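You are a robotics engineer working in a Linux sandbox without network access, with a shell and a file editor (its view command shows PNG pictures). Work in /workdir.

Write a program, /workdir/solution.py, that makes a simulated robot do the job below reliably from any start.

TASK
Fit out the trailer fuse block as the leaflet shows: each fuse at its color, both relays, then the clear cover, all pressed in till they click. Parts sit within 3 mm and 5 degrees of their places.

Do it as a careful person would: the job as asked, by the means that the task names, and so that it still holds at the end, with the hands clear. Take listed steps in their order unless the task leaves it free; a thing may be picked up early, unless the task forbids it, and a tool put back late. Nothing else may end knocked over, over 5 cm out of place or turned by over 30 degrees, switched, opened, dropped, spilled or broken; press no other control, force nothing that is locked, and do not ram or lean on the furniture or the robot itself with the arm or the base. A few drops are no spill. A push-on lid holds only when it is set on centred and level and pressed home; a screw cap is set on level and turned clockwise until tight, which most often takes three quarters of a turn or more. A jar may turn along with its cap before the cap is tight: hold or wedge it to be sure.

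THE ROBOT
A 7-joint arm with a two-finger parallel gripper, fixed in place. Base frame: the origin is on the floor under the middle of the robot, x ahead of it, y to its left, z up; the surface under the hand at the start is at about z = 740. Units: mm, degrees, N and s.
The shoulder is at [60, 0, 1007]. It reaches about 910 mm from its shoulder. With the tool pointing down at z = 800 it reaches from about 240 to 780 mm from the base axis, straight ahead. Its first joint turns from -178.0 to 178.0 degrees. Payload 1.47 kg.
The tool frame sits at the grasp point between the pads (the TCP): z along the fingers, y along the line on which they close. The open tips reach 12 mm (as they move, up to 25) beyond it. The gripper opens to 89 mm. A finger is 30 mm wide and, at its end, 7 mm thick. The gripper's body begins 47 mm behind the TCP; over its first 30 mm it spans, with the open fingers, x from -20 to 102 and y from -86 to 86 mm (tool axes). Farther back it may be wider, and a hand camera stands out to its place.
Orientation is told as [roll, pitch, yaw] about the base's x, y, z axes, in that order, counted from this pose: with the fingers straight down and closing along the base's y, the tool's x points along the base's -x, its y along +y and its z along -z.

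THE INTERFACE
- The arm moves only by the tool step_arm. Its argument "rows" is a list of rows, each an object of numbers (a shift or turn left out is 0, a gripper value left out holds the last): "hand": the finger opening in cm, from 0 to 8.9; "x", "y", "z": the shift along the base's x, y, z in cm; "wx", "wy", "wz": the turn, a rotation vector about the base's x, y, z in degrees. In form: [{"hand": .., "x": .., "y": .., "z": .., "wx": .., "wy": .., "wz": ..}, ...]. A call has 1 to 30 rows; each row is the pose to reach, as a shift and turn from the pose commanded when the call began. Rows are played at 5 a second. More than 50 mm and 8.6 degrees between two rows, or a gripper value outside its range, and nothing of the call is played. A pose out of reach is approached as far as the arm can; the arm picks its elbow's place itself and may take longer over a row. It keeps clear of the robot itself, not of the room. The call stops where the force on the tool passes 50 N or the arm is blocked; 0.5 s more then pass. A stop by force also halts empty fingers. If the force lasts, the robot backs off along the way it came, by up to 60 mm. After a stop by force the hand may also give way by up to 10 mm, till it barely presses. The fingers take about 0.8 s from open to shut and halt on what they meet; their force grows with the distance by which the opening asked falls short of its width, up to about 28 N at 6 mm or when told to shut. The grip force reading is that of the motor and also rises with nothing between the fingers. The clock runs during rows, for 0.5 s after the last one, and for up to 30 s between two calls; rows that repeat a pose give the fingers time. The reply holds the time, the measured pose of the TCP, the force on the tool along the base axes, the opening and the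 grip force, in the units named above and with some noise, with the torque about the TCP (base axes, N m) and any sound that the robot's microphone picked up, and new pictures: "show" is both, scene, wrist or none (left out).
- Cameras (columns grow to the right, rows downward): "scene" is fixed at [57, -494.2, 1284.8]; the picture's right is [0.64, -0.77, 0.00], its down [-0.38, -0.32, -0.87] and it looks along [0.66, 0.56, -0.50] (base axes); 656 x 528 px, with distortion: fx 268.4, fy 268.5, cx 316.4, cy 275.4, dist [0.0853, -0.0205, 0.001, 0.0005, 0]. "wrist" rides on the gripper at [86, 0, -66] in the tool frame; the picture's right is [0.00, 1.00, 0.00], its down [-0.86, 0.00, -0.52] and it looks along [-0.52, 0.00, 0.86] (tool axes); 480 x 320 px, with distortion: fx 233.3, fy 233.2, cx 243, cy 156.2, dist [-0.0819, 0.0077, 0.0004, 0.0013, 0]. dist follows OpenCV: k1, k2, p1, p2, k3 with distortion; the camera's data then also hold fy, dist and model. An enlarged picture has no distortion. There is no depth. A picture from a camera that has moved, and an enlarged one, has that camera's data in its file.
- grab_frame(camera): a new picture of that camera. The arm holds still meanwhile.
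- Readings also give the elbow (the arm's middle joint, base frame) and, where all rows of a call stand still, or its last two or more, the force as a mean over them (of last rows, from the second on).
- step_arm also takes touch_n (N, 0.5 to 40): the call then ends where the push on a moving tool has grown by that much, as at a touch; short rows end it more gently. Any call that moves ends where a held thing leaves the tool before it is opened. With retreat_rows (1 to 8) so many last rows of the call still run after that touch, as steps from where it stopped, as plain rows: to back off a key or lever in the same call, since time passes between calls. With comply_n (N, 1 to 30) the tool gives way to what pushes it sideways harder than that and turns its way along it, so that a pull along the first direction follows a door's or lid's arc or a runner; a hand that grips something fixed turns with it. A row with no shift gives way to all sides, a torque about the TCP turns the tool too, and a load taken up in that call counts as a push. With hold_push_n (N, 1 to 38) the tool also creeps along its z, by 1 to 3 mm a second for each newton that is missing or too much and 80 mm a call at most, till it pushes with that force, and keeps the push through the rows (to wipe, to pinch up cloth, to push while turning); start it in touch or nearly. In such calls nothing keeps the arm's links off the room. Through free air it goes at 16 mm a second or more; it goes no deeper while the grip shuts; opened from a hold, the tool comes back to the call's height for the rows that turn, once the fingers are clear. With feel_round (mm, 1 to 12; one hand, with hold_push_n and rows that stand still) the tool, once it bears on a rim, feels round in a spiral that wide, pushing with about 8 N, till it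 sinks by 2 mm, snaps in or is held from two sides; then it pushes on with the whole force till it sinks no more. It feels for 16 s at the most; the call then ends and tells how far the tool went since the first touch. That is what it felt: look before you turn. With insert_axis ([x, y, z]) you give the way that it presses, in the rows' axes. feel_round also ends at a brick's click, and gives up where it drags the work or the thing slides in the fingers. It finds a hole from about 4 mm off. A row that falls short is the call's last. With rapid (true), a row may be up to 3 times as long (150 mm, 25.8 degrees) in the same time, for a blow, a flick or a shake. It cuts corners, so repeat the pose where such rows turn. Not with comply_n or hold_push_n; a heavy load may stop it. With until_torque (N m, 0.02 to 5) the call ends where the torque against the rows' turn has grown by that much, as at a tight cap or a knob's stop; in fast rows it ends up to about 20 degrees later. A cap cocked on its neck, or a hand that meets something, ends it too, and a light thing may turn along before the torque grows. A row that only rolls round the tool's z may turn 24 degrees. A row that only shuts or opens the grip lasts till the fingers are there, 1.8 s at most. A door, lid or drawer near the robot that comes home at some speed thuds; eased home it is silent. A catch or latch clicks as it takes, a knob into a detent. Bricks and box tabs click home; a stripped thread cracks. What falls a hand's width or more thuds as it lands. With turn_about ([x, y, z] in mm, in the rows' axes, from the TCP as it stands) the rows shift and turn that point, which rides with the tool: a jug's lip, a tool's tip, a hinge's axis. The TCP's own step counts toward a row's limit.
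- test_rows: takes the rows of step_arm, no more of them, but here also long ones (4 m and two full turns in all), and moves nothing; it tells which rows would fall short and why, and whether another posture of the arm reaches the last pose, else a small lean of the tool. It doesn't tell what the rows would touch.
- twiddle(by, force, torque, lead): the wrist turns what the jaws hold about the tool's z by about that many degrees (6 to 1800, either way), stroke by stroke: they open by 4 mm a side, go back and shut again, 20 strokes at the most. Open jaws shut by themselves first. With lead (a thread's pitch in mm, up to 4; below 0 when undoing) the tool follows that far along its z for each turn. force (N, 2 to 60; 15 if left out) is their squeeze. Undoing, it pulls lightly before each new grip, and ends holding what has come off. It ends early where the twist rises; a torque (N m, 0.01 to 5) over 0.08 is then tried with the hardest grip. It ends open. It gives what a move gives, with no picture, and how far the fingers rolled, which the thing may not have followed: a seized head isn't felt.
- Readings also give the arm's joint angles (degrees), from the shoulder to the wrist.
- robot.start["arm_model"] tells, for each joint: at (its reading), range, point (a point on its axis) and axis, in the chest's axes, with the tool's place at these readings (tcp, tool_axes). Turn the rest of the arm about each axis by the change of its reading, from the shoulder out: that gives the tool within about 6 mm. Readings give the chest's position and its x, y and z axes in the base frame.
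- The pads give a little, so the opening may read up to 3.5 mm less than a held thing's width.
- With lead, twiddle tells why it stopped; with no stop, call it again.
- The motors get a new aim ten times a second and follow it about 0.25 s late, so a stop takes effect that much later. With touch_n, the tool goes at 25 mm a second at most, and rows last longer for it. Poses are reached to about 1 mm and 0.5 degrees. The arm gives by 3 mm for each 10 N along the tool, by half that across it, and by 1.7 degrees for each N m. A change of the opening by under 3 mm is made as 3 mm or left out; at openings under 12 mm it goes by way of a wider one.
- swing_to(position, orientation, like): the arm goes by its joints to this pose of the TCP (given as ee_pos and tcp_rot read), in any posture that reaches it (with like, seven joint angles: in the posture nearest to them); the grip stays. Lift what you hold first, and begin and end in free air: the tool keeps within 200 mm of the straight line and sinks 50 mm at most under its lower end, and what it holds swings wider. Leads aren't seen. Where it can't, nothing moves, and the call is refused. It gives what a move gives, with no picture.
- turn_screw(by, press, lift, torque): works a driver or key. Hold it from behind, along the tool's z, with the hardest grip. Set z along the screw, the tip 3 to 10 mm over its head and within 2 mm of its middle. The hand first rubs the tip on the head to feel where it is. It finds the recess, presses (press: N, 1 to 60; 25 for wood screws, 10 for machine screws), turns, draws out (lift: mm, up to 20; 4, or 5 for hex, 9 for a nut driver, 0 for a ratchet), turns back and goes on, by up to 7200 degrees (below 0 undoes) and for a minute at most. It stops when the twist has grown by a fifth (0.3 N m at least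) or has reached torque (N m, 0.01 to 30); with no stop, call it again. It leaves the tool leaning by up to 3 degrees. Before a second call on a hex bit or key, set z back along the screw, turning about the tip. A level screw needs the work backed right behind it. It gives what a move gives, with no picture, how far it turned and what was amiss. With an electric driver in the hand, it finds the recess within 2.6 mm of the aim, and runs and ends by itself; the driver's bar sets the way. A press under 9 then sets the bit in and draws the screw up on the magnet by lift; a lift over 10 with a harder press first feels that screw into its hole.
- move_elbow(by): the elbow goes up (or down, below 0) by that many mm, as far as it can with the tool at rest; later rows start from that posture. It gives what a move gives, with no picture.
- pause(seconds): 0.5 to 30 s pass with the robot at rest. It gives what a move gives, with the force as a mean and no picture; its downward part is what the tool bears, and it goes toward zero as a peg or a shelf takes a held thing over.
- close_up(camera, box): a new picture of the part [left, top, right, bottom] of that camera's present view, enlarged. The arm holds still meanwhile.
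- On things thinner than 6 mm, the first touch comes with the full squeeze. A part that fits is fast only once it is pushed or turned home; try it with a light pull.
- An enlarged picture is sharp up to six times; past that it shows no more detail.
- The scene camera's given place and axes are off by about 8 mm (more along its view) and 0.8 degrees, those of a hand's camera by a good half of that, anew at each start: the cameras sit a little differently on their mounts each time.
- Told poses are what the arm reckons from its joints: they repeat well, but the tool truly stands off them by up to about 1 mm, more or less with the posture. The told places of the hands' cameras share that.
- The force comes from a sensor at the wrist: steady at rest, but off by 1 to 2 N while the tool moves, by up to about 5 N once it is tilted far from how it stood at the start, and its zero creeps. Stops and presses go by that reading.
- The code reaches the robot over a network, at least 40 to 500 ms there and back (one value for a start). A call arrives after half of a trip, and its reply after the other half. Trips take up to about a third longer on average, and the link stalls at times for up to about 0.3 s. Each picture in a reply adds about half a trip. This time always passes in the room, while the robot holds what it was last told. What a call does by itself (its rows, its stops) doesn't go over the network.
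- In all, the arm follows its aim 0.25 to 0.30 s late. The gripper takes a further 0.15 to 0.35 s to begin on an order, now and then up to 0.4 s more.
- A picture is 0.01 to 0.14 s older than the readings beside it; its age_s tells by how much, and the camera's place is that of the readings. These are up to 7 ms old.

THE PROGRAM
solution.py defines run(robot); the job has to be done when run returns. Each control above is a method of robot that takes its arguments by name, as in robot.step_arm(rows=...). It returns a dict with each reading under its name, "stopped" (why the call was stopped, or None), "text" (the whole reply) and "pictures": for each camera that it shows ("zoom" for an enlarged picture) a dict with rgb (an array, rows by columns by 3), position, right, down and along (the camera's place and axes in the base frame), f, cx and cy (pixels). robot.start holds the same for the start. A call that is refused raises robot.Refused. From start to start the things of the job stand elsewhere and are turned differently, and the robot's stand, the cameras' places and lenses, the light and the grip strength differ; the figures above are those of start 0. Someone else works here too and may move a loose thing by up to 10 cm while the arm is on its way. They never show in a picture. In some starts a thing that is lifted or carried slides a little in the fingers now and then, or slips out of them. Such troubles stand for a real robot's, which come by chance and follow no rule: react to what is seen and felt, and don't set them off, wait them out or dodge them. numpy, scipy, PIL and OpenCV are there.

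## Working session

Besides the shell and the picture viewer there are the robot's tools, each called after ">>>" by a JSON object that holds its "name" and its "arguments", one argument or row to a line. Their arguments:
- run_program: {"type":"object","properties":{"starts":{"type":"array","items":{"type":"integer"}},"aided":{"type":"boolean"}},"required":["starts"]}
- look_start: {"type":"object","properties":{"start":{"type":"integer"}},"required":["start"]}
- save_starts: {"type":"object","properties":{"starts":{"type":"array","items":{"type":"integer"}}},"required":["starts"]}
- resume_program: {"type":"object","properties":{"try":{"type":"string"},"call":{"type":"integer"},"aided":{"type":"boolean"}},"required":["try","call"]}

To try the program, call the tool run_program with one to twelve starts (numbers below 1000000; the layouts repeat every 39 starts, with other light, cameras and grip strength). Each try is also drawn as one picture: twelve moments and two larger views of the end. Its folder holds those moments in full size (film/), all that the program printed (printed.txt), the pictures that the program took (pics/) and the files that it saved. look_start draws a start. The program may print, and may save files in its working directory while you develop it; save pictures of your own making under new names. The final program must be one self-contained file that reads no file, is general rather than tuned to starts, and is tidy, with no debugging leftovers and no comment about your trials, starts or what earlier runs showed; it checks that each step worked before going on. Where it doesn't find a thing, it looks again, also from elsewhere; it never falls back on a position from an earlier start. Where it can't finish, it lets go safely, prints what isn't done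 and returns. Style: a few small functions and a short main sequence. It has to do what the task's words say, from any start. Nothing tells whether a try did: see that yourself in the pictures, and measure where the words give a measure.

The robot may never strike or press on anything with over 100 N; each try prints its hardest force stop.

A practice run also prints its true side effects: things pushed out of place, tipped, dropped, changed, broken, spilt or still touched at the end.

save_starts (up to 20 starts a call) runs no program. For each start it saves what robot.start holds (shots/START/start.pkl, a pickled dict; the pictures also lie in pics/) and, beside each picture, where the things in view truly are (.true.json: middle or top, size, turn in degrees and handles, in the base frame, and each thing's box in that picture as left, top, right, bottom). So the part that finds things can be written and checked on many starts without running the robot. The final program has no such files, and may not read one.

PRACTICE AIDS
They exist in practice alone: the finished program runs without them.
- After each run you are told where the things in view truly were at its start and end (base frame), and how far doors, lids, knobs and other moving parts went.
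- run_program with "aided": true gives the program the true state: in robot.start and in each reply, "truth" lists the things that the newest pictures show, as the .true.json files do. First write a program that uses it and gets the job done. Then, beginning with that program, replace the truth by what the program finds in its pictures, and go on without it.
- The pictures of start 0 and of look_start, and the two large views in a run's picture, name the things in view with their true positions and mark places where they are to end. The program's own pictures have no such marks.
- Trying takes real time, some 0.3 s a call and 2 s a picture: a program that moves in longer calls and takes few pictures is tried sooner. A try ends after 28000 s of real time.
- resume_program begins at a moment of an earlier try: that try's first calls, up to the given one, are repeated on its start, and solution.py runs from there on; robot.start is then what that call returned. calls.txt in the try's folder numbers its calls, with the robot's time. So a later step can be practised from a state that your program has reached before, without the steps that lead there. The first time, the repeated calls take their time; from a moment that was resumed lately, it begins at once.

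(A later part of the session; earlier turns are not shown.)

```bash
cd /workdir; wc -l src/*.py; cat src/f_job.py
```

```text
  446 src/a_core.py
   44 src/b_block.py
  226 src/c_vision.py
   84 src/d_find.py
  159 src/e_plan.py
  498 src/f_job.py
 1457 total


# ---------------------------------------------------------------- the job

@dataclass
class Part:
    name: str
    tint: str
    shape: Shape
    seat: np.ndarray
    vain_presses: int = 0

    def offset_from_seat(self, pose):
        """How far a pose is off the seat: sideways, upward, and turned."""
        relative = inverse(self.seat) @ pose
        turned = min(norm(turn_between(relative, turn(yaw * Z))) for yaw in (0, 180))
        return norm(relative[:2, 3]), relative[2, 3], turned

    def stands_in_seat(self, pose):
        sideways, upward, turned = self.offset_from_seat(pose)
        return sideways < 4 and -10 < upward < 14 and turned < 10

    def goals(self):
        """Where the part is let go of, just short of its click."""
        return [shift((2 if self.shape is COVER else 5) * Z) @ self.seat @ turn(yaw * Z) for yaw in (0, 180)]


class Bench:
    """Knows where the block and the loose things are."""

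    def __init__(self, arm):
        self.arm, self.room, self.camera = arm, arm.room, Camera(arm)
        self.block, self.guesses, self.fitted, self.seated_height = None, {}, [], 0.0

    def find_block(self):
        """Looks around from high up till a view centred on the block confirms it."""
        self.room.boxes["leaflet"] = Box(shift([700, 0, TABLE]), (1000, 2000, 540))
        shoulder = self.arm.chain.shoulder * [1, 1, 0]
        side = np.sign(self.arm.pose[1, 3])
        for heading in side * np.array([0, 30, -30, 60, -60]):
            frame = shift(shoulder) @ turn(heading * Z) @ shift([500, 0, TABLE])
            for _ in range(2):
                target = frame[:3, 3]
                eye = shoulder + 450 * unit(unit((target - shoulder) * [1, 1, 0]) + 0.5 * X) + 1260 * Z
                view = self.camera.look(target, eye - target, 1000)
                score, frame = match_block(view, frame, 900, range(-60, 61, 5), 5)
                score, frame = match_block(view, frame, 400, range(-4, 5), 2.5)
                if score > 0.7 and norm(frame[:3, 3] - target) < 120:
                    return frame
                if score < 0.55:
                    break
        raise Setback("the fuse block is not in sight")

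    def fence(self, block):
        """Takes the block as the middle of the workplace and keeps the arm inside it."""
        self.block = block
        self.room.boxes.update(block_boxes(block))
        for name, middle in (("back", [1430, 0, 0]), ("left", [0, 1600, 0]), ("right", [0, -1750, 0])):
            self.room.boxes[name] = Box(block @ shift(middle), (2000, 2000, 4000))

    def overview(self, back=0):
        """Pictures that cover the workplace."""
        axes = self.block[:3, :3]
        spots = (-120, 380), (150, 380), (150, 0), (170, -360), (-120, -360), (-120, 0)
        return self.camera.look_round([(carry(self.block, [x, y, 0]), axes @ [-x / 2 - back, -0.15 * y, 430], axes @ X)
                                       for x, y in spots], 1000)

    def read_label(self, rise):
        """Views the label from several sides; returns its colours in the order of the sockets."""
        axes, label = self.block[:3, :3], carry(self.block, LABEL.mean(0))
        views = []
        for aside, offset, spin in ((100, [0, 0, 220], 0), (-100, [0, 0, 220], 0), (0, [-20, -80, 180], -70),
                                    (0, [-70, 0, 320], 0), (0, [-20, 80, 180], 70)):
            with suppress(NoWay):
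                self.camera.aim_at(label + axes @ Y * aside, axes @ offset + rise * Z, carry(turn(spin * Z), axes @ X))
                views.append(self.camera.shoot(label, 150))
        block, colours = calibrate(self.camera, views, self.block)
        self.fence(block)
        return colours

    def get_bearings(self, rise):
        """Finds the block, the leaflet and the loose things; returns the parts in the order of fitting."""
        self.fence(self.find_block())
        self.room.boxes["leaflet"] = Box(self.block @ shift([310, 0, 0]), (400, 900, 540))
        views = self.overview()
        self.camera.table_tint += np.median([tints_of(view)[::4, ::4] for view in views], (0, 1, 2))
        self.camera.table_grey = np.median([np.median(view.rgb.mean(-1)) for view in views])
        colours = self.read_label(rise)
        leaflet, quality = fit_leaflet(views, self.block)
        if quality > 0.4:
            self.room.boxes["leaflet"] = leaflet
        self.take_stock(views)
        return self.parts_list(colours)

    def parts_list(self, colours):
        def seat(row, height):
            return self.block @ shift([0, row, height])

        return ([Part(f"{colour} fuse", colour, FUSE, seat(row, 52.0)) for colour, row in zip(colours, FUSE_ROWS)]
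                + [Part(f"relay {n + 1}", "relay", RELAY, seat(row, 54.9)) for n, row in enumerate(RELAY_ROWS)]
                + [Part("cover", "cover", COVER, seat(0, 50.0))])

    def sightings(self, view, tint):
        """Places where a view shows something that may be a loose part of this tint."""
        label = Box(self.block @ shift(LABEL[0] * [1, 0, 1]), (26, 240, 1))
        hidden = [label, *(self.room.boxes[name] for name in ("leaflet", *self.fitted))]
        if tint == "cover":
            return blobs(view, tint, TABLE + 35, (7.5, 15), (3000, 40000), hidden[1:2])
        widths, areas = ((6, 12), (400, 2600)) if tint == "relay" else ((10, 5), (120, 1600))
        return blobs(view, tint, TABLE + 15, widths, areas, hidden)

    def map_clutter(self, view, cleared=()):
        names = ("leaflet", "cover", "board", "wires", "base", "bar", *self.fitted)
        boxes = [self.room.boxes[name] for name in names if name in self.room.boxes]
        boxes = [Box(box.pose, np.add(box.size, 4)) for box in boxes]
        self.room.note(clutter(view, boxes, cleared), [Box(box.pose, np.add(box.size, 6)) for box in boxes])

    def take_stock(self, views):
        """Notes where parts may lie, the likeliest places first, and what else is on the table."""
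        for tint in (*FUSE_COLOURS, "relay", "cover"):
            places = [place for view in views for place in self.sightings(view, tint)]
            local = [carry(inverse(self.block), place) for place in places]
            doubt = [(abs(x) < 60 and abs(y) < 120) + 2 * (abs(x - 30) > 320 or abs(y) > 580) for x, y, _ in local]
            self.guesses[tint] = []
            for index in np.argsort(doubt, kind="stable"):
                if all(norm(places[index] - known) > 35 for known in self.guesses[tint]):
                    self.guesses[tint].append(places[index])
        if self.guesses["cover"]:
            starts = [flat_pose(*place[:2], TABLE + 25.5, yaw)
                      for place, yaw in product(self.guesses["cover"], range(0, 180, 20))]
            pose = fit(COVER, "cover", views, starts, ON_TABLE, (20, 10, 5, 2.5))[0]
            self.room.boxes["cover"] = COVER.hull(pose, 2)
            self.guesses["cover"].insert(0, pose[:3, 3])
        self.guesses["cover"].append(carry(self.block, 50 * Z))
        for view in views:
            self.map_clutter(view)

    def nearest(self, view, tint, place):
        """The sighting nearest to `place`; where there is none near by, as glare may hide it, `place` itself."""
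        near = [seen for seen in self.sightings(view, tint) if norm(seen - place) < 130]
        return min(near, key=lambda seen: norm(seen - place), default=place)

    def inspect(self, part, guess, strictness):
        """Looks at a place from three sides; returns the pose of the part there, or None."""
        span, height = (290, 370) if part.shape is COVER else (90, 330)
        for _ in range(3):
            wide = self.camera.look(guess, height * Z, 1000)
            guess, aimed = self.nearest(wide, part.tint, guess), guess
            if norm((guess - aimed)[:2]) < 35:
                break
        outward = unit((guess - self.arm.chain.shoulder) * [1, 1, 0])
        views = [self.camera.shoot(guess, span)]
        views += self.camera.look_round([(guess, side * np.cross(Z, outward) - 50 * outward + (height - 80) * Z, None)
                                         for side in (125, -125)], span)
        if part.shape is COVER:
            pose, quality = fit_cover(views, guess)
            self.room.boxes.pop("cover", None)
        else:
            places = [self.nearest(view, part.tint, guess) for view in views]
            middle = meeting_point(views, places) if len(views) > 1 else guess
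            pose, quality = fit_part(part.shape, part.tint, views, middle - (0.35 * part.shape.size[1]) * Z)
        if quality < strictness * {FUSE: 0.5, RELAY: 0.36, COVER: 0.4}[part.shape]:
            return None
        self.map_clutter(wide, [part.shape.hull(pose, 2)])
        return pose

    def locate(self, part, afresh):
        """The part's pose; where it is not at any noted place, or if asked, the whole workplace is searched anew."""
        for back, strictness in ((None, 1), (0, 1), (120, 0.8))[afresh:]:
            if back is not None:
                self.take_stock(self.overview(back))
            guesses = self.guesses[part.tint]
            while guesses:
                with suppress(NoWay):
                    pose = self.inspect(part, guesses.pop(0), strictness)
                    if pose is not None:
                        guesses.insert(0, pose[:3, 3])
                        return pose
        return None

    def note_fitted(self, part):
        self.guesses[part.tint].pop(0)
        self.room.boxes[part.name] = Box(part.seat, part.shape.size)
        self.fitted.append(part.name)

    def free_spots(self, shape):
        """Poses on the open table before the block, the roomiest first: the cover upright, other parts lying."""
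        stance, probes = (np.eye(4), shape.points) if shape is COVER else (LYING, grid([0], [0], range(0, 161, 40)))
        poses = np.array([resting(shape, self.block @ flat_pose(x, y, 0, yaw) @ stance)
                          for x, y, yaw in grid(range(-210, -100, 20), range(-330, 331, 30), (0, 180))])
        gaps = self.room.clearance(carry(poses, probes), 0, ("table",))
        radius = norm(poses[:, :2, 3] - self.arm.chain.shoulder[:2])
        return poses[np.argsort(0.1 * np.abs(radius - 400) - gaps.clip(0, 60) + RANDOM.uniform(0, 4, len(poses)))]


def hover_over(arm, tool, posture, part_box):
    """Travels to a place above the pose `tool`, keeping clear of the part that is to be handled."""
    arm.room.boxes["part"] = part_box
    try:
        arm.travel(shift(HOVER) @ tool, posture)
    finally:
        del arm.room.boxes["part"]


def height_over(arm, goal):
    return (arm.pose - goal)[2, 3]


def touch_down(arm, goal, beyond, force):
    """Lowers the tool to `goal` and `beyond` mm past it, till it touches; returns its height over `goal`."""
    if not arm.move(shift(10 * Z) @ goal, step=5, touch_n=force + 3):
        arm.move(shift(-beyond * Z) @ goal, step=1.5, touch_n=force)
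    return height_over(arm, goal)


def check_place(bench, part, pose):
    """Looks at a fuse or relay from where the hand hovers; returns its exact pose, unless it has been moved."""
    view = bench.camera.shoot(pose[:3, 3], 65)
    seen, quality = fit(part.shape, part.tint, [view], [pose] * 3, ON_TABLE, (2, 1, 0.4))
    if quality < 0.3 or norm((seen - pose)[:3, 3]) > 7 or norm(turn_between(seen, pose)) > 8:
        raise Setback("it is no longer where it was")
    return seen if lies_on_table(part.shape, pose, 0.1) else pose


def check_grip(arm, widths):
    if not widths[0] < arm.opening < widths[1]:
        raise Setback(f"the fingers stand {arm.opening:.0f} mm apart")


def lifts_holder(arm, unloaded):
    """Lifts the gripped fuse a little; if the weight shows that its holder comes along, sets it back and says so."""
    arm.move_by(16 * Z, step=4, touch_n=30)
    heavy = unloaded - arm.reply["contact_force"][2] > 1
    if heavy:
        arm.move_by(-20 * Z, step=2, touch_n=3)
    return heavy


def pick_up(bench, part, pose, plan):
    """Grips the part; returns its pose in the tool's frame."""
    arm = bench.arm
    hover_over(arm, pose @ plan.grasp, plan.pick_posture, part.shape.hull(pose))
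    arm.grip(plan.opening)
    if part.shape is not COVER:
        pose = check_place(bench, part, pose)
    goal = pose @ plan.grasp
    arm.move(shift(HOVER) @ goal)
    unloaded = arm.reply["contact_force"][2]
    tip_height = carry(goal, finger_balls(plan.opening)[:, :3])[:, 2].min() - TABLE
    to_table = tip_height < 2.5
    height = touch_down(arm, goal, tip_height + 3 if to_table else 0, 3)
    if height > (2.5 if to_table else 4):
        raise Setback("the fingers met something beside it")
    if to_table:
        pose = shift((height + tip_height) * Z) @ pose
        arm.move_by(tip_height * Z)
    arm.grip(0)
    check_grip(arm, plan.widths)
    held = inverse(arm.pose) @ pose
    held[1, 3] = 0
    if part.shape is FUSE and pose[2, 2] > 0.7 and lifts_holder(arm, unloaded):
        raise Wedged("it sticks in its holder")
    return held


def insert(arm, part, plan, goal):
    """Works the held part into its socket till it stands, trying a little to each side where it does not go in."""
    along_pads, clear = np.cross(Z, goal[:3, 1]), 46 if part.shape is COVER else 18
    for offset in (0, 3, -3, 6, -6):
        aim = shift(offset * along_pads) @ goal
        arm.move(shift(height_over(arm, goal) * Z) @ aim)
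        touched = touch_down(arm, aim, 0, 4)
        if touched < 12:
            for force in (10, 16, 1.5):
                arm.push(force)
        check_grip(arm, plan.widths)
        height = height_over(arm, goal)
        if height < (12 if part.shape is COVER else np.clip(touched - 2.5, 2, 7)):
            return
        arm.move_by(max(5, clear - height) * Z)
    raise Setback("it does not go in")


def put_down(bench, part, pose, held):
    """Sets the held part down at a free spot of the table, the same way up as at `pose`."""
    arm, shape = bench.arm, part.shape
    arm.move_by(max(0, TABLE + 130 - arm.pose[2, 3]) * Z, step=10)
    for spot in bench.free_spots(shape)[:12]:
        poses = np.array([resting(shape, pose_of((turn(yaw * Z) @ pose)[:3, :3], spot[:3, 3]))
                          for yaw in range(0, 360, 20)])
        tools = poses @ inverse(held)
        postures, costs = arm.approaches(tools, HOVER)
        gaps = np.min([*hand_gaps(bench.room, tools, arm.opening + 12),
                       bench.room.clearance(carry(poses, shape.points), 8, ("table",))], 0)
        costs = np.where(gaps > 3, costs, np.inf)
        with suppress(NoWay):
            if np.isfinite(costs.min()):
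                arm.travel(shift(HOVER) @ tools[costs.argmin()], postures[costs.argmin()])
                return touch_down(arm, tools[costs.argmin()], 10, 3)
    return arm.move_by(-140 * Z, step=5, touch_n=4)


def transfer(bench, part, pose, plan):
    """Takes the part, carries it to its goal and lets go of it there; after a setback it goes back on the table."""
    arm, size = bench.arm, part.shape.size
    held, arm.clicked = pick_up(bench, part, pose, plan), False
    goal = plan.goal @ inverse(held)
    arm.load = np.c_[carry(held, np.linspace(-0.4, 0.4, 5)[:, None] * size * Y), [0.75 * size[0]] * 5]
    try:
        if arm.move_by(HOVER, step=5, touch_n=30):
            raise Setback(arm.reply["stopped"])
        arm.travel(shift(HOVER) @ goal, plan.place_posture)
        check_grip(arm, plan.widths)
        if part.stands_in_seat(plan.goal):
            insert(arm, part, plan, goal)
        elif touch_down(arm, goal, 10, 3) > (40 if part.shape is COVER else 12):
            raise Setback("something lies in its way")
    except Setback:
        arm.grip(0)
        if arm.opening > 5:
            put_down(bench, part, pose, held)
        raise
    finally:
        arm.load = NO_LOAD
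        bench.guesses[part.tint][0] = np.r_[(arm.pose @ held)[:2, 3], TABLE + 25]
    arm.grip(plan.opening)
    if abs(arm.aim[2, 1]) > 0.7:
        arm.move(arm.aim @ shift(-60 * Z), step=10)
    arm.move_by(HOVER, step=15)


def bear_down(arm, goal, highest):
    """Pushes ever harder till there is a click, but not on a part that stays too high or gives way sideways."""
    for force in (16, 22, 28, 34, 38, 38):
        arm.push(force)
        if arm.clicked or height_over(arm, goal) > highest or norm((arm.pose - goal)[:2, 3]) > 4:
            return
    arm.move_by(-4 * Z, step=0.5)


def press_home(bench, part):
    """Presses the part in with the shut fingers till it clicks, then feels how deep it sits."""
    arm = bench.arm
    top = part.seat @ shift((part.shape.size[2] / 2 + tip_length(0)) * Z)
    tools = np.array([top @ turn(yaw * Z) @ pose_of(FINGERS_DOWN) for yaw in (0, 180)])
    postures, costs = arm.approaches(tools, HOVER)
    costs += 10 * (15 - hand_gaps(bench.room, tools, 0)[1]).clip(0)
    goal = tools[costs.argmin()]
    arm.grip(0)
    hover_over(arm, goal, postures[costs.argmin()], part.shape.hull(part.goals()[0]))
    height = touch_down(arm, goal, 5, 3)
    if -4.5 < height < 14:
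        bear_down(arm, goal, bench.seated_height + 8)
        arm.push(5)
        height = height_over(arm, goal)
    arm.move_by(HOVER)
    if abs(height - bench.seated_height) > (4 if arm.clicked else 0.8):
        part.vain_presses += 1
        raise Setback("it did not click home")
    bench.seated_height = height


def slide_out(bench, part, pose):
    """Slides a part that the fingers cannot get round into the open."""
    arm, plan = bench.arm, plan_slide(bench.arm, part.shape, pose)
    if plan is None:
        raise Setback("it is out of reach")
    tool, posture, slide = plan
    arm.grip(0)
    hover_over(arm, tool, posture, part.shape.hull(pose))
    if -5 < touch_down(arm, tool, 6, 3) < 5 + hollow_depth(part.shape, pose):
        arm.move_by(slide, step=5, hold_push_n=5, insert_axis=[0, 0, -1])
        bench.guesses[part.tint][0] = pose[:3, 3] + slide
    arm.move_by(HOVER + hollow_depth(part.shape, pose) * Z)


def pry_out(bench, part, pose):
    """Levers a wedged fuse up, slowly, over the finger tips, which bear on its holder; once free, it is laid down."""
    arm, plan = bench.arm, plan_pry(bench.arm, pose)
    if plan is None:
        raise Setback("it is wedged out of reach")
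    tool, posture, way = plan
    hover_over(arm, tool, posture, part.shape.hull(pose))
    for _ in range(3):
        arm.grip(FUSE.size[0] + 12)
        arm.move(shift(20 * Z) @ tool, step=5)
        unloaded = arm.reply["contact_force"][2]
        if abs(touch_down(arm, tool, 5, 3)) > 4.5:
            raise Setback("the fingers did not land on the holder")
        arm.grip(0)
        check_grip(arm, (FUSE.size[0] - 4, FUSE.size[0] + 4))
        corner = tip_length(arm.opening) * Z + 15 * way @ arm.pose[:3, :3]
        for _ in range(6):
            arm.rock(carry(arm.pose, corner), 5 * np.cross(Z, way), hold_push_n=14, insert_axis=[0, 0, -1])
        arm.push(1.5)
        if not lifts_holder(arm, unloaded):
            held = turn(90 * Z) @ pose_of(FINGERS_DOWN)
            put_down(bench, part, tool @ held, held)
            bench.guesses[part.tint][0] = np.r_[arm.pose[:2, 3], TABLE + 15]
            break
    let_go(arm)


def plan_insertion(bench, part, pose):
    return plan_transfer(bench.arm, part.shape, pose, part.goals(), TABLE + BAR_TOP + 1.5)


def slants(shape, pose):
    """How a part may have to be set down, as turns away from the way it is wanted.

    What cannot be turned far enough in one go is set down aslant, so that it tips over, or is first moved as it lies.
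    """
    if shape is FUSE and pose[2, 2] < -0.8:
        return [40 * X]
    if shape is COVER and pose[2, 2] < 0.6:
        return [50 * X, 180 * X] if pose[2, 2] < -0.6 else [30 * Y, 90 * Y]
    return [0 * X]


def plan_lay_out(bench, part, pose):
    """How to lay a part where it can be taken the right way for its socket, or None."""
    shape = part.shape
    rolls = (0, 12, -12, 24, -24) if shape is COVER and pose[2, 2] > 0.6 else (0,)
    spins = range(0, 360, 180 if abs(pose[2, 0]) < 0.6 else 90)
    for slant in slants(shape, pose):
        spots = (spot for spot in bench.free_spots(shape)[:50] if plan_insertion(bench, part, spot))
        for spot in islice(spots, 4):
            goals = [resting(shape, spot @ turn(slant) @ turn(spin * Z)) for spin in spins]
            plan = plan_transfer(bench.arm, shape, pose, goals, TABLE + 2, rolls)
            if plan and (slant.any() or plan_insertion(bench, part, plan.goal)):
                return plan
    return None


def let_go(arm):
    """Opens the fingers a little, unless they are shut and empty, and lifts the hand clear."""
    if arm.opening > 3:
        arm.grip(min(arm.opening + 10, 89))
    arm.move_by(max(0, TABLE + 160 - arm.pose[2, 3]) * Z, step=15)


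def survey(bench):
    """The parts to fit, in their order; None if the block and its label cannot be made out."""
    for rise in (0, 50, 100):
        try:
            return bench.get_bearings(rise)
        except Setback as setback:
            print(f"Looking again: {setback}")
    return None


def place(bench, part, pose):
    """Takes one step toward having the part stand in its socket; tells whether it does so now."""
    if part.stands_in_seat(pose) and part.vain_presses < 2:
        return True
    part.vain_presses = 0
    try:
        if plan := plan_insertion(bench, part, pose):
            transfer(bench, part, pose, plan)
            return True
        if plan := plan_lay_out(bench, part, pose):
            transfer(bench, part, pose, plan)
        else:
            slide_out(bench, part, pose)
    except Wedged:
        let_go(bench.arm)
        pry_out(bench, part, pose)
    return False


def install(bench, part):
    """Brings one part into its socket and presses it home; tells whether that succeeded."""
    bench.arm.clicked = False
    for attempt in range(1, 17):
        try:
            pose = bench.locate(part, afresh=attempt % 5 == 0)
            if pose is None:
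                return False
            if place(bench, part, pose):
                press_home(bench, part)
                bench.note_fitted(part)
                return True
        except Setback as setback:
            print(f"{part.name}: {setback}")
            let_go(bench.arm)
    return False


def run(robot):
    bench = Bench(Arm(robot, Room()))
    parts = survey(bench)
    if parts is None:
        print("Not done: nothing is fitted, as the fuse block was not found.")
        return
    while parts and install(bench, parts[0]):
        parts = parts[1:]
    let_go(bench.arm)
    print("Not done: " + ", ".join(part.name for part in parts) if parts else "The fuse block is fitted out.")
```

```bash
cd /workdir; cat src/e_plan.py; cat dev/exp8.py; cat dev/param.txt
```

```text
# ---------------------------------------------------------------- planning grasps

HOVER = 55 * Z
TIP_GAP = 0.8
WRIST, WRIST_REACH = -247 * Z, 722


@dataclass
class Transfer:
    """A way to take a part and set it down: the tool's pose in the part's frame, and where the part ends."""
    grasp: np.ndarray
    widths: tuple
    opening: float
    goal: np.ndarray
    pick_posture: np.ndarray
    place_posture: np.ndarray


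def up_across(axis):
    """The steepest upward direction that is square to `axis`."""
    return unit(Z - axis * axis[..., 2:])


def grasps_across(shape, pose, axis, roll):
    """Tool poses, in the part's frame, that close along one of its axes or `roll` degrees off it."""
    level = np.cross(pose[:3, axis], up_across(pose[:3, axis]))
    closing = carry(turn(roll * level), pose[:3, axis])
    up = up_across(closing)
    ends = (90, -90) if pose[2, 2] < -0.8 else ()
    sideways = (0, 25, -25, 50, -50, *ends) if shape is COVER else (0, 6, -6, 12, -12)
    lean, sign, side, lift = grid(np.radians(np.arange(-66, 67, 4)), (1, -1), sideways, (0, 5, 10, 15)).T[..., None]
    along, across = level * np.sin(lean) - up * np.cos(lean), sign * closing
    tips = pose[:3, 3] + 8 * along + side * level + lift * up
    tools = pose_of(np.stack([np.cross(across, along), across, along], -1), tips - tip_length(shape.size[axis]) * along)
    return inverse(pose) @ tools


def kept_above(grasps, pose, floor, width, opening):
    """The grasps, shifted on the part at `pose` so that the finger tips stay above `floor`."""
    tools = pose @ grasps
    lowest = carry(tools, grid((-15, 15), (-opening / 2 - 7, opening / 2 + 7), [tip_length(width)]))[..., 2].min(1)
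    up = up_across(tools[:, :3, 1])
    return inverse(pose) @ shift(up * np.maximum(floor - lowest, 0)[:, None] / up[:, 2:]) @ tools


def pad_area(shape, grasps, axis):
    """How much of the part's side lies under the finger that has the poorer hold."""
    counts = [2 if k == axis else 31 if side > 100 else 11 for k, side in enumerate(shape.size)]
    points = grid(*(np.linspace(-0.47, 0.47, count) for count in counts)) * shape.size
    x, _, z = np.moveaxis(carry(inverse(grasps), points), -1, 0)
    tip = tip_length(shape.size[axis])
    under = (np.abs(x) < 15) & (z < tip) & (z > tip - 35)
    shares = [under[:, side * points[:, axis] > 0].mean(1) for side in (1, -1)]
    return np.min(shares, 0) * shape.size.prod() / shape.size[axis]


def hand_gaps(room, tools, opening, touching=("table",)):
    """Gaps round the fingers, which may come close to `touching`, and round the rest of the hand."""
    fingers, hand = finger_balls(opening), hand_balls(opening)
    return (room.clearance(carry(tools, fingers[:, :3]), 0, touching),
            room.clearance(carry(tools, hand[:, :3]), hand[:, 3]))


def transfer_options(arm, shape, pose, goal, floor, rolls):
    """Grasps that are free both at `pose` and at `goal`, as (cost, grasp, widths, opening, goal)."""
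    for axis, spare, roll in product((0, 2) if shape is COVER else (0, 1), (12, 6), rolls):
        if abs(pose[2, axis]) > 0.6 or abs(goal[2, axis]) > (0.9 if shape is COVER else 0.6):
            continue
        width, widest = shape.size[axis], shape.size[axis] + 0.65 * abs(roll)
        opening, grasps = widest + spare, grasps_across(shape, pose, axis, roll)
        grasps = grasps[(goal @ grasps)[:, 2, 2] < -0.35]
        for frame, level in ((pose, TABLE + TIP_GAP), (goal, floor)):
            grasps = kept_above(grasps, frame, level, width, opening)
        area = pad_area(shape, grasps, axis)
        usable = area > (220 if shape is COVER else 42)
        usable &= norm(carry(pose @ grasps, WRIST) - arm.chain.shoulder) < WRIST_REACH
        usable &= (shape.hull(np.eye(4)).distance(carry(grasps, BODY[:, :3])) - BODY[:, 3]).min(1) > 8
        grasps, area = grasps[usable], area[usable]
        at_goal = [hand_gaps(arm.room, goal @ grasps, gap, ("table", "bar")) for gap in (width, opening)]
        fingers, hand = np.min([hand_gaps(arm.room, pose @ grasps, opening), *at_goal], 0)
        lean = np.degrees(np.arccos(-np.array([(frame @ grasps)[:, 2, 2] for frame in (pose, goal)]).clip(-1, 1)))
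        off_middle = norm(carry(grasps, 15 * Z))
        costs = (6000 / area + 6 * (6 - fingers).clip(0) + 3 * (10 - hand).clip(0) + 0.3 * lean.sum(0)
                 + 0.5 * off_middle + 3 * (12 - spare))
        for index in np.flatnonzero((fingers > 1) & (hand > 3)):
            yield costs[index], grasps[index], (width - 4, widest + 2.5), opening, goal


def plan_transfer(arm, shape, pose, goals, floor, rolls=(0,)):
    """The best way to bring a part from `pose` to one of `goals`, or None."""
    options = sorted((option for goal in goals for option in transfer_options(arm, shape, pose, goal, floor, rolls)),
                     key=lambda option: option[0])
    for first in range(0, min(len(options), 600), 100):
        batch = options[first:first + 100]
        picks, pick_costs = arm.approaches(np.array([pose @ option[1] for option in batch]), HOVER)
        places, place_costs = arm.approaches(np.array([option[4] @ option[1] for option in batch]), HOVER)
        costs = [option[0] for option in batch] + 0.4 * (pick_costs + place_costs) + 0.08 * norm(picks - places)
        best = costs.argmin()
        if np.isfinite(costs[best]):
            return Transfer(*batch[best][1:], picks[best], places[best])
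    return None


def fingertip_poses(point, outward):
    """Poses of the shut fingers with their lowest edge on `point`, upright or leaning outward."""
    poses = []
    for lean, yaw in product((0, 15, 25, 35, 48, 60), range(0, 360, 30)):
        tool = turn(lean * np.cross(outward, Z)) @ turn(yaw * Z) @ pose_of(FINGERS_DOWN)
        corners = carry(tool, grid((-15, 15), (-7, 7), [tip_length(0)]))
        lowest = corners[corners[:, 2] < corners[:, 2].min() + 0.5].mean(0)
        poses.append(shift(point - lowest) @ tool)
    return np.array(poses)


def hollow_depth(shape, pose):
    """How far a finger can go down into the part, as it can into a cover that is upside down."""
    return shape.size[2] - 3 if shape is COVER and pose[2, 2] < -0.8 else 0


def plan_slide(arm, shape, pose):
    """How to slide a part into the open or into reach with a finger on it: tool pose, posture, shift."""
    outline = carry(pose, np.vstack([shape.points, shape.corners]))
    rise = (shape.size / 2 / np.maximum(np.abs(pose[2, :3]), 1e-6)).min() - hollow_depth(shape, pose)
    top = pose[:3, 3] + rise * Z
    outward = unit((top - arm.chain.shoulder) * [1, 1, 0])
    headings = np.radians(np.arange(0, 360, 10))
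    slides = np.vstack([length * np.c_[np.cos(headings), np.sin(headings), 0 * headings] for length in (30, 60, 110)])
    swept = outline + slides[:, None, None] * np.linspace(0.15, 1, 8)[:, None, None]
    gaps = arm.room.clearance(swept * [1, 1, 0] + (TABLE + 5) * Z, 0, ("table",))
    too_far = (norm((top + slides - arm.chain.shoulder)[:, :2]) - 680).clip(0)
    costs = too_far + 0.1 * norm(slides) - gaps[:, -1].clip(0, 25) - 8 * gaps.clip(-10, 4).sum(1)
    asides = (0, 95, -95) if shape is COVER else (0,)
    tools = np.vstack([fingertip_poses(top + aside * pose[:3, 1], outward) for aside in asides])
    postures, awkward = arm.approaches(tools, HOVER)
    awkward += 150 * norm(tools[:, :2, 2])
    for slide in slides[np.argsort(costs)[:12]]:
        gaps = np.min([hand_gaps(arm.room, shift(share * slide) @ tools, 0) for share in (0, 0.5, 1)], (0, 1))
        total = np.where(gaps > 1.5, awkward - 10 * gaps.clip(0, 6), np.inf)
        if np.isfinite(total.min()):
            return tools[total.argmin()], postures[total.argmin()], slide
    return None


def plan_pry(arm, pose):
    """How to grip a wedged fuse by its ends and lean the hand along its holder: tool pose, posture, way to lean."""
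    options = []
    for way, flip in product(np.outer((1, -1), unit(pose[:3, 1] * [1, 1, 0])), (1, -1)):
        hinge, corner = np.cross(Z, way), np.r_[pose[:2, 3], TABLE + 20] + 24 * way
        tool = pose_of(np.transpose([flip * way, -flip * hinge, -Z]), corner - 15 * way + tip_length(29) * Z)
        both = np.array([tool, shift(corner) @ turn(30 * hinge) @ shift(-corner) @ tool])
        postures, awkward = arm.approaches(both, HOVER)
        ahead = corner + grid(range(0, 61, 10), (-20, 0, 20)) @ [way, hinge]
        support = np.mean(arm.room.heights[tuple(arm.room.cells(ahead).T)] > 0)
        gap = np.min(hand_gaps(arm.room, shift(5 * Z) @ both, 29))
        options.append((awkward.sum() - 1000 * support - 100 * min(gap, 3), tool, postures[0], way))
    cost, *plan = min(options, key=lambda option: option[0])
    return plan if np.isfinite(cost) else None

# resume after a drop: param = run;part name ; carries on to the end
def _experiment(robot):
    run,name=open('/workdir/dev/param.txt').read().strip().split(';')
    b,parts=_restore(robot,run,name)
    k=[p.name for p in parts].index(name); part=parts[k]
    b.guesses[part.tint][0]=np.r_[b.arm.pose[:2,3],TABLE+25]
    let_go(b.arm); print(install(b,part)); let_go(b.arm)
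    b.camera.look(b.block[:3,3]+40*Z,330*Z,500)
051_start97;cover
```

View /workdir/runs/052_start97/film.png

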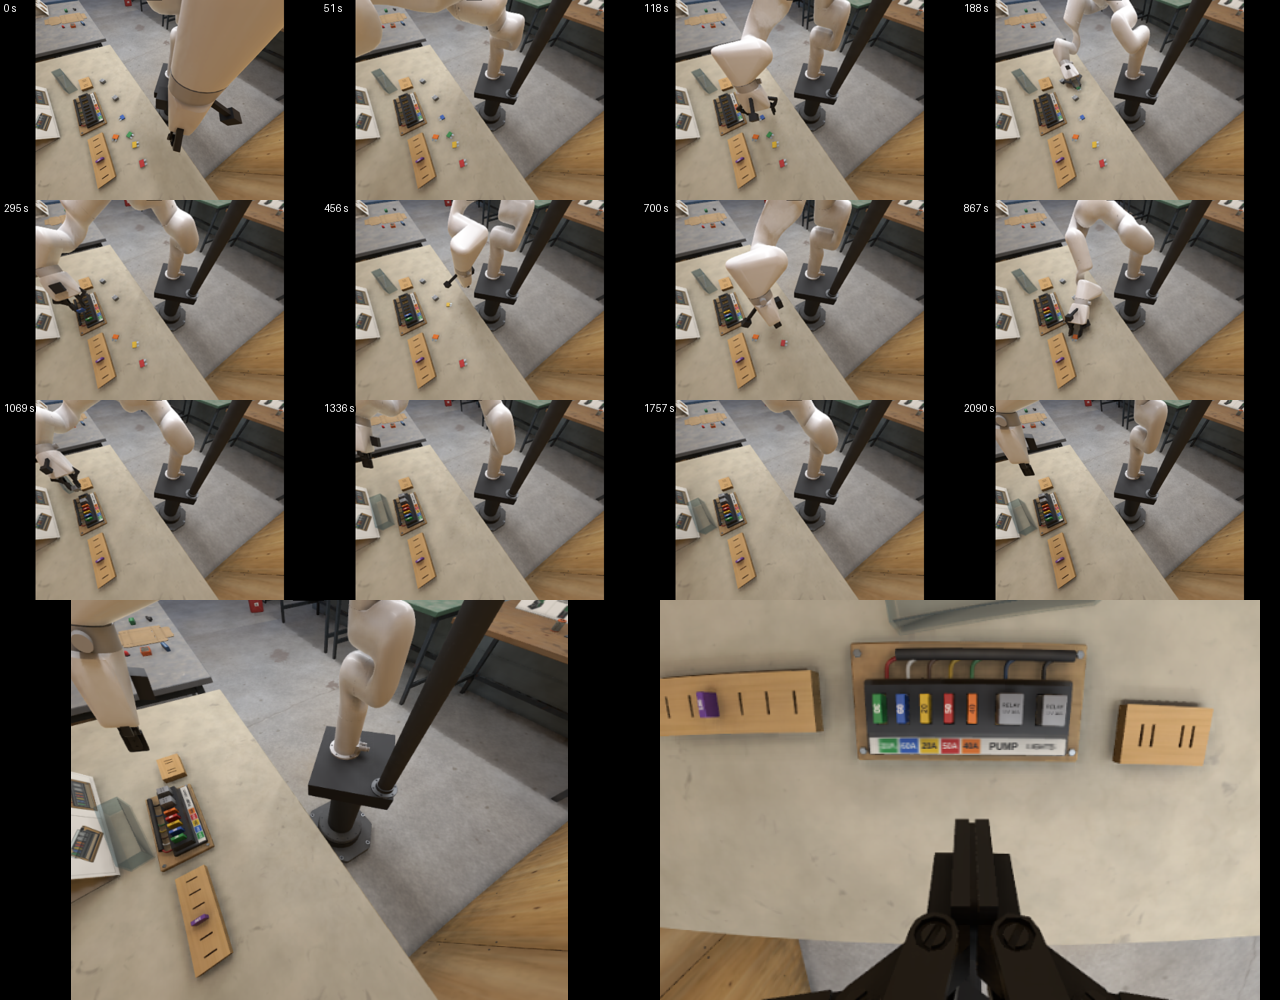

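```bash
cd /workdir; cat src/a_core.py
```

```text
"""Fits out the trailer fuse block: five fuses, two relays, then the clear cover.

Lengths are in mm, angles in degrees, and poses are 4 x 4 matrices in the base frame.
"""
from contextlib import suppress
from dataclasses import dataclass
from itertools import islice, product

import cv2
import numpy as np
from scipy.optimize import least_squares
from scipy.spatial.transform import Rotation

TABLE = 740.0
X, Y, Z = np.eye(3)
FINGERS_DOWN = np.diag([-1.0, 1.0, -1.0])
NO_LOAD = np.zeros((0, 4))
RANDOM = np.random.default_rng(0)


class Setback(Exception):
    """A step did not work out; the caller looks again and tries anew."""


class NoWay(Setback):
    """The arm found no way to a posture; another posture may do."""


class Wedged(Setback):
    """A fuse sits so tight that its holder lifts with it."""


# ---------------------------------------------------------------- geometry

def shift(vector):
    """Pose (or poses) of a pure shift."""
    vector = np.asarray(vector, float)
    result = np.tile(np.eye(4), vector.shape[:-1] + (1, 1))
    result[..., :3, 3] = vector
    return result


def pose_of(axes, origin=(0, 0, 0)):
    """Pose (or poses) whose axes are the columns of `axes`."""
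    result = shift(np.broadcast_to(origin, np.shape(axes)[:-1]))
    result[..., :3, :3] = axes
    return result


def turn(vector):
    """Pose (or poses) of a pure turn by a rotation vector."""
    return pose_of(Rotation.from_rotvec(vector, degrees=True).as_matrix())


def flat_pose(x, y, z, yaw):
    return shift([x, y, z]) @ turn(yaw * Z)


def carry(pose, points):
    """Points given in the frame of `pose` (or of many poses), in the outer frame."""
    points = np.asarray(points, float)
    if points.ndim == 1:
        return pose[..., :3, :3] @ points + pose[..., :3, 3]
    return points @ np.swapaxes(pose[..., :3, :3], -1, -2) + pose[..., None, :3, 3]


def inverse(pose):
    return np.linalg.inv(pose)


def turn_between(start, end):
    """Rotation vector that takes the axes of `start` to those of `end`."""
    change = end[..., :3, :3] @ np.swapaxes(start[..., :3, :3], -1, -2)
    return Rotation.from_matrix(change).as_rotvec(degrees=True)


def norm(vectors):
    return np.linalg.norm(vectors, axis=-1)


def unit(vectors):
    return vectors / np.maximum(norm(vectors), 1e-9)[..., None]


def grid(*axes):
    return np.array(list(product(*axes)), float)


@dataclass
class Box:
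    pose: np.ndarray
    size: tuple

    def corners(self):
        return carry(self.pose, grid(*[(-0.5, 0.5)] * 3) * self.size)

    def distance(self, points):
        beyond = np.abs((points - self.pose[:3, 3]) @ self.pose[:3, :3]) - np.divide(self.size, 2)
        return norm(np.maximum(beyond, 0)) + np.minimum(beyond.max(-1), 0)


# ---------------------------------------------------------------- the robot's body

ELBOW_STOP = -55
BODY = np.array([[0, 0, -66, 22], [0, 0, -150, 42], [0, 0, -190, 45], [-42, 0, -115, 20],
                 [88, 0, -76, 22], [62, 0, -110, 22]])


def tip_length(opening):
    """How far the finger tips reach beyond the TCP."""
    return np.interp(opening, [0, 9, 29, 42, 59, 75, 89], [24.3, 25.3, 25.2, 24.2, 21.5, 17.3, 12])


def finger_balls(opening):
    """Points (x, y, z, radius) on both fingers, in the tool frame."""
    half, tip = opening / 2, tip_length(opening)
    across = np.linspace(-15, 15, 7)
    one = np.vstack([grid(across, half + np.array([0, 7]), tip - np.array([0, 8, 16]), [0]),
                     grid(across[::3], half + np.array([0, 12]), tip - np.array([18, 30, 42]), [0])])
    return np.vstack([one, one * [1, -1, 1, 1]])


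def hand_balls(opening):
    """Balls (x, y, z, radius) that cover the gripper behind its fingers, and the camera."""
    half, tip = opening / 2, tip_length(opening)
    one = np.array([[0, half + 8, tip - 50, 16], [0, half + 23, tip - 66, 19], [0, 42, -72, 22],
                    [0, 22, -112, 39]])
    return np.vstack([one, one * [1, -1, 1, 1], BODY])


class Kinematics:
    """The arm's chain, for many postures at once."""

    def __init__(self, start):
        model = start["arm_model"]
        chest = shift(start["chest position"])
        self.zero = np.array(model["at"])
        self.low, self.high = np.array(model["range"]).T
        self.points = carry(chest, model["point"])
        self.axes = unit(np.array(model["axis"]))
        axes = Rotation.from_matrix(np.transpose(model["tool_axes"])).as_matrix()
        self.tool = chest @ pose_of(axes, model["tcp"])
        self.shoulder = self.points[0]

    def forward(self, joints):
        """Tool poses, and each joint's place and axis."""
        link, points, axes = np.tile(np.eye(4), (len(joints), 1, 1)), [], []
        for point, axis, angle in zip(self.points, self.axes, (joints - self.zero).T):
            points.append(carry(link, point))
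            axes.append(link[:, :3, :3] @ axis)
            step = turn(angle[:, None] * axis)
            step[:, :3, 3] = point - step[:, :3, :3] @ point
            link = link @ step
        return link @ self.tool, np.stack(points, 1), np.stack(axes, 1)

    def converge(self, goals, joints, steps=25):
        """Postures near `joints` that reach `goals`, and whether each does so within its limits."""
        for _ in range(steps):
            tool, points, axes = self.forward(joints)
            error = np.hstack([goals[:, :3, 3] - tool[:, :3, 3], 200 * np.radians(turn_between(tool, goals))])
            rates = np.concatenate([np.cross(axes, tool[:, None, :3, 3] - points), 200 * axes], 2)
            damped = np.swapaxes(rates, 1, 2) @ rates + 60 * np.eye(6)
            change = np.degrees(rates @ np.linalg.solve(damped, error[..., None]))[..., 0]
            change[:, :6] *= np.minimum(1, 25 / (np.abs(change[:, :6]).max(1, keepdims=True) + 1e-9))
            joints = (joints + change + 180) % 360 - 180
        inside = ((joints > self.low + 8) & (joints < self.high - 8)).all(1)
        return joints, inside & (norm(error) < 1) & (joints[:, 3] > 34)

    def postures(self, goals):
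        """Several postures for each goal, with how awkward each is (infinite if it is no solution)."""
        wrists = (0, 70), (75, 50), (-75, 50), (0, -40)
        seeds = np.array([[-0.5 * q3, 25, q3, 110, *wrist, 0] for q3 in (0, 35, -35) for wrist in wrists])
        reach = carry(goals, -240 * Z) - self.shoulder
        joints = np.tile(seeds, (len(goals), 1))
        joints[:, 0] += np.repeat(np.degrees(np.arctan2(reach[:, 1], reach[:, 0])), len(seeds))
        goals = np.repeat(goals, len(seeds), 0)
        tool = self.forward(joints)[0]
        across = np.einsum("ni,nij->nj", goals[:, :3, 0], tool[:, :3, :2])
        joints[:, 6] = np.degrees(np.arctan2(across[:, 1], across[:, 0]))
        joints, solved = self.converge(goals, joints)
        beyond = np.abs(joints - [0, 25, 0, 100, 0, 40, 0]) - [90, 50, 0, 50, 60, 75, 140]
        cost = np.maximum(beyond, 0) @ [1, 4, 0.5, 2, 0.5, 2, 1.5]
        return joints.reshape(-1, len(seeds), 7), np.where(solved, cost, np.inf).reshape(-1, len(seeds))


class Room:
    """What the robot has to keep clear of: the table top, named boxes, and a map of low clutter."""

    MAP, MAP_SIZE = shift([500, 0, TABLE + 20]), (1400, 2200)
    WOOD, PARTS = 21, 48

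    def __init__(self):
        self.boxes = {"robot": Box(shift([-100, 0, 900]), (500, 260, 500)),
                      "mast": Box(shift([-350, 0, 1200]), (440, 300, 1200))}
        self.heights = np.full(self.MAP_SIZE, self.WOOD, np.uint8)
        self.gaps = {self.WOOD: np.zeros(self.MAP_SIZE)}

    def cells(self, points):
        cells = points[..., :2] - self.MAP[:2, 3] + np.divide(self.MAP_SIZE, 2)
        return np.clip(cells, 0, np.subtract(self.MAP_SIZE, 1)).astype(np.int32)

    def note(self, heights, boxes=()):
        """Takes a newer map of the clutter's heights, with 255 where it shows nothing; `boxes` stand for themselves."""
        self.heights = np.where(heights == 255, self.heights, heights)
        for box in boxes:
            cv2.fillConvexPoly(self.heights, cv2.convexHull(self.cells(box.corners())[:, ::-1].copy()), 0)
        self.gaps = {level: cv2.distanceTransform((self.heights < level).astype(np.uint8), cv2.DIST_L2, 5)
                     for level in (self.WOOD, self.PARTS)}

    def clearance(self, centres, radii, ignore=()):
        """Smallest gap between a set of balls (or each of many sets) and the room."""
        above = centres[..., 2] - TABLE
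        gap = np.full_like(above, 500) if "table" in ignore else above
        rows, columns = np.moveaxis(self.cells(centres), -1, 0)
        for level, gaps in self.gaps.items():
            gap = np.minimum(gap, np.hypot(gaps[rows, columns], np.maximum(above - level, 0)))
        for name, box in self.boxes.items():
            if name not in ignore:
                gap = np.minimum(gap, box.distance(centres))
        return (gap - radii).min(-1)


class Arm:
    """Moves the robot and keeps its latest readings."""

    def __init__(self, robot, room):
        self.robot, self.room, self.chain = robot, room, Kinematics(robot.start)
        self.reply = robot.start
        self.aim = self.pose
        self.load, self.refused, self.clicked = NO_LOAD, [], False

    @property
    def pose(self):
        axes = Rotation.from_euler("xyz", self.reply["tcp_rot"], degrees=True).as_matrix()
        return pose_of(axes @ FINGERS_DOWN, self.reply["ee_pos"])

    @property
    def joints(self):
        return np.array(self.reply["joint angles"], float)

    @property
    def opening(self):
        return self.reply["grip_width"]

    def link_clearance(self, points):
        """Gap round the elbow, forearm and wrist, given the joints' places."""
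        forearm = points[:, 3, None] + np.linspace(0, 1, 5)[:, None] * (points[:, 5] - points[:, 3])[:, None]
        gap = self.room.clearance(np.concatenate([forearm, points[:, 6:]], 1), 55, ignore=("robot",))
        return np.minimum(gap, points[:, 3, 0] - ELBOW_STOP)

    def clearance(self, joints):
        """Gap between the room and the arm, with its hand and load, for each posture."""
        tool, points, _ = self.chain.forward(joints)
        tips = grid([0], np.array([-1, 1]) * (self.opening / 2 + 3), [tip_length(self.opening) - 10], [18])
        balls = np.vstack([tips, hand_balls(self.opening), self.load])
        gap = np.minimum(self.room.clearance(carry(tool, balls[:, :3]), balls[:, 3]), self.link_clearance(points))
        for posture in self.refused:
            if np.abs(self.joints - posture).max() > 8:
                gap[np.abs(joints - posture).max(1) < 8] = -np.inf
        return gap

    def approaches(self, goals, rise):
        """For each goal: a posture at `rise` from it that leads straight to it, and how awkward that is."""
        joints, costs = self.chain.postures(goals)
        ends = joints.reshape(-1, 7)
        starts, solved = self.chain.converge(np.repeat(shift(rise) @ goals, joints.shape[1], 0), ends, steps=8)
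        solved &= (np.abs(starts - ends).max(1) < 30) & (self.link_clearance(self.chain.forward(ends)[1]) > 8)
        solved &= self.clearance(starts) > -np.inf
        costs = np.where(solved.reshape(costs.shape), costs + 0.05 * norm(joints - self.joints), np.inf)
        return starts.reshape(joints.shape)[np.arange(len(goals)), costs.argmin(1)], costs.min(1)

    def route(self, goal):
        """Postures along a short, free way to the posture `goal`; None if none is found."""
        ends, along = np.array([self.joints, goal]), np.linspace(0, 1, 25)[:, None]
        first, last = np.maximum(self.clearance(ends), -100) - 3
        margin = np.minimum(30, np.minimum(first + 150 * along, last + 150 * (1 - along)))[:, 0]
        straight = ends[0] + along * (ends[1] - ends[0])
        bows = np.hstack([np.sin(np.pi * along), 0.4 * np.sin(2 * np.pi * along)])
        bend, shortest, way = np.zeros((2, 7)), np.inf, None
        for spread in (0, 8, 16, 12, 8, 6, 25, 16, 12, 8, 5):
            bends = bend + RANDOM.normal(0, spread, (100 if spread else 1, 2, 7))
            ways = straight + bows @ bends
            tool = self.chain.forward(ways.reshape(-1, 7))[0][:, :3, 3].reshape(len(ways), -1, 3)
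            faults = (margin - self.clearance(ways.reshape(-1, 7)).reshape(len(ways), -1)).clip(0, 300).sum(1)
            faults += np.maximum(self.chain.low - 2 - ways, ways - self.chain.high - 2).clip(0).sum((1, 2))
            lengths = norm(np.diff(tool, axis=1)).sum(1) + norm(np.diff(ways, axis=1)).sum(1)
            bend = bends[np.argsort(lengths + 5 * faults)[:4]].mean(0)
            lengths[faults > 0] = np.inf
            if lengths.min() < shortest:
                shortest, way = lengths.min(), ways[lengths.argmin()]
            if way is not None and spread in (0, 6, 5):
                legs = int(max(np.abs(ends[1] - ends[0]) / [30, 30, 40, 30, 50, 50, 120])) + (4 if spread else 1)
                return way[np.linspace(0, 24, legs + 1).round().astype(int)[1:]]
        return None

    def swing(self, pose, posture):
        """Goes by the joints to a pose near by; tells whether the robot accepted that."""
        angles = Rotation.from_matrix(pose[:3, :3] @ FINGERS_DOWN).as_euler("xyz", degrees=True)
        try:
            self.reply = self.robot.swing_to(position=pose[:3, 3].tolist(), orientation=angles.tolist(),
                                             like=posture.tolist())
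        except self.robot.Refused:
            self.refused.append(posture)
            return False
        self.aim = self.pose if self.reply["stopped"] else pose
        if self.reply["stopped"]:
            raise Setback(self.reply["stopped"])
        return True

    def travel(self, goal, joints):
        """Goes through free air to the pose `goal`, in the posture `joints`."""
        for _ in range(3):
            way = self.route(joints)
            if way is not None and all(map(self.swing, [*self.chain.forward(way)[0][:-1], goal], way)):
                return
        raise NoWay("no free way found")

    def play(self, steps, **options):
        """Plays rows of shift and turn, and listens for a click."""
        rows = [dict(zip(("x", "y", "z", "wx", "wy", "wz"), row.tolist())) for row in steps / np.repeat([10, 1], 3)]
        self.reply = self.robot.step_arm(rows=rows, **options)
        self.clicked |= "heard: snap" in self.reply["text"]

    def move(self, goal, step=40.0, **options):
        """Goes straight to the pose `goal`; tells whether the move was stopped."""
        offset, spin = goal[:3, 3] - self.aim[:3, 3], turn_between(self.aim, goal)
        count = int(np.clip(np.ceil(max(norm(offset) / step, norm(spin) / 7)), 1, 29))
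        self.play(np.minimum(np.arange(1, count + 2) / count, 1)[:, None] * np.r_[offset, spin], **options)
        if "row's line" in self.reply["text"]:
            share = np.clip((self.pose - self.aim)[:3, 3] @ offset / (offset @ offset + 1e-9), 0, 1)
            self.aim = pose_of((turn(share * spin) @ self.aim)[:3, :3], self.aim[:3, 3] + share * offset)
        elif self.reply["stopped"] or "out of reach" in self.reply["text"]:
            self.aim = self.pose
        else:
            self.aim = goal
        return bool(self.reply["stopped"])

    def move_by(self, vector, **options):
        return self.move(shift(vector) @ self.aim, **options)

    def push(self, force):
        """Pushes straight down for two seconds, giving way sideways."""
        self.play(np.zeros((10, 6)), hold_push_n=force, comply_n=1.5, insert_axis=[0, 0, -1])
        self.aim = self.pose

    def rock(self, pivot, spin, **options):
        """Turns the tool about the point `pivot`, taking six seconds over it."""
        self.play(np.linspace(0, np.r_[0 * Z, spin], 30), turn_about=(pivot - self.pose[:3, 3]).tolist(), **options)
        self.aim = self.pose

    def grip(self, opening):
        self.reply = self.robot.step_arm(rows=[{"hand": float(opening) / 10}] * 4)


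# ---------------------------------------------------------------- the hand camera

class View:
    """An undistorted picture and the place it was taken from."""

    def __init__(self, picture, camera):
        self.rgb, self.camera = picture["rgb"], camera
        self.told = Camera.told_pose(picture)
        self.focal, self.centre = picture["f"], np.array([picture["cx"], picture["cy"]])

    @property
    def pose(self):
        return self.told @ self.camera.correction

    def project(self, points):
        pose = self.pose
        local = (points - pose[:3, 3]) @ pose[:3, :3]
        return self.centre + self.focal * local[..., :2] / np.maximum(local[..., 2:], 1)

    def laid_flat(self, image, frame, size, scale=1.0, border=255, blend=cv2.INTER_NEAREST):
        """An image of this view laid onto the x-y plane of `frame`: rows run along x, columns along y."""
        lens = np.array([[self.focal, 0, self.centre[0]], [0, self.focal, self.centre[1]], [0, 0, 1]])
        local = inverse(self.pose) @ frame @ shift([(scale - size[0]) / 2, (scale - size[1]) / 2, 0])
        mapping = lens @ (local[:3, [1, 0, 3]] * [scale, scale, 1])
        cells = round(size[1] / scale), round(size[0] / scale)
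        return cv2.warpPerspective(image, mapping, cells, flags=blend | cv2.WARP_INVERSE_MAP, borderValue=border)

    def on_level(self, pixels, height):
        """Where the rays through `pixels` meet the level at `height`."""
        pose, pixels = self.pose, np.asarray(pixels, float)
        rays = np.concatenate([(pixels - self.centre) / self.focal, np.ones_like(pixels[..., :1])], -1) @ pose[:3, :3].T
        return pose[:3, 3] + rays * (height - pose[2, 3]) / rays[..., 2:]


class Camera:
    """Aims the hand camera and takes its pictures."""

    def __init__(self, arm):
        self.arm, self.lens = arm, arm.robot.start["pictures"]["wrist"]
        self.mount = inverse(arm.pose) @ self.told_pose(self.lens)
        self.correction, self.table_tint, self.table_grey = np.eye(4), np.zeros(2), 0.0

    @staticmethod
    def told_pose(picture):
        axes = np.transpose([picture["right"], picture["down"], picture["along"]])
        return pose_of(Rotation.from_matrix(axes).as_matrix(), picture["position"])

    def shoot(self, target, span):
        """A picture, from where the camera is, that shows `span` mm around `target`."""
        local = carry(inverse(self.arm.pose @ self.mount @ self.correction), target)
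        size = np.array(self.lens["rgb"].shape[1::-1])
        half = size / 2 * np.clip(self.lens["f"] * span / local[2] / size[1], 0.1, 0.6)
        middle = np.clip([self.lens["cx"], self.lens["cy"]] + self.lens["f"] * local[:2] / local[2], half, size - half)
        box = np.r_[middle - half, middle + half].round().astype(int).tolist()
        return View(self.arm.robot.close_up(camera="wrist", box=box)["pictures"]["zoom"], self)

    def aim_at(self, target, offset, top=None):
        """Brings the camera to about `offset` from `target`, which then shows above the fingers.

        `top` is the level direction that is to point to the top of the picture.
        """
        outward = unit((target - self.arm.chain.shoulder) * [1, 1, 0])
        goals, costs = [], []
        for back, up, spin in product((-50, 0, 40, 90, 150, 230), (0, 50), (0, 30, -30, 70, -70)):
            eye = target + offset - back * outward + up * Z
            sight = unit(target - eye)
            right = unit(np.cross(sight, carry(turn(spin * Z), outward if top is None else top)))
            camera = pose_of(np.transpose([right, np.cross(sight, right), sight]), eye) @ turn(-15 * X)
            goals.append(camera @ inverse(self.mount))
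            costs.append(abs(back) + up + abs(spin) * (0.5 if top is None else 3))
        joints, awkward = self.arm.chain.postures(np.array(goals))
        costs = awkward + np.array(costs)[:, None] + 0.1 * norm(joints - self.arm.joints)
        costs[self.arm.clearance(joints.reshape(-1, 7)).reshape(costs.shape) < 30] = np.inf
        for index in np.argsort(costs, None)[:5]:
            goal, posture = np.unravel_index(index, costs.shape)
            with suppress(NoWay):
                if np.isfinite(costs[goal, posture]):
                    self.arm.travel(goals[goal], joints[goal, posture])
                    return self.arm.move(self.arm.aim)
        raise NoWay("no place to look from")

    def look(self, target, offset, span, top=None):
        self.aim_at(target, offset, top)
        return self.shoot(target, span)

    def look_round(self, places, span):
        """A picture from each (target, offset, top) that the arm finds a way to."""
        views = []
        for target, offset, top in places:
            with suppress(NoWay):
                views.append(self.look(target, offset, span, top))
        return views
```

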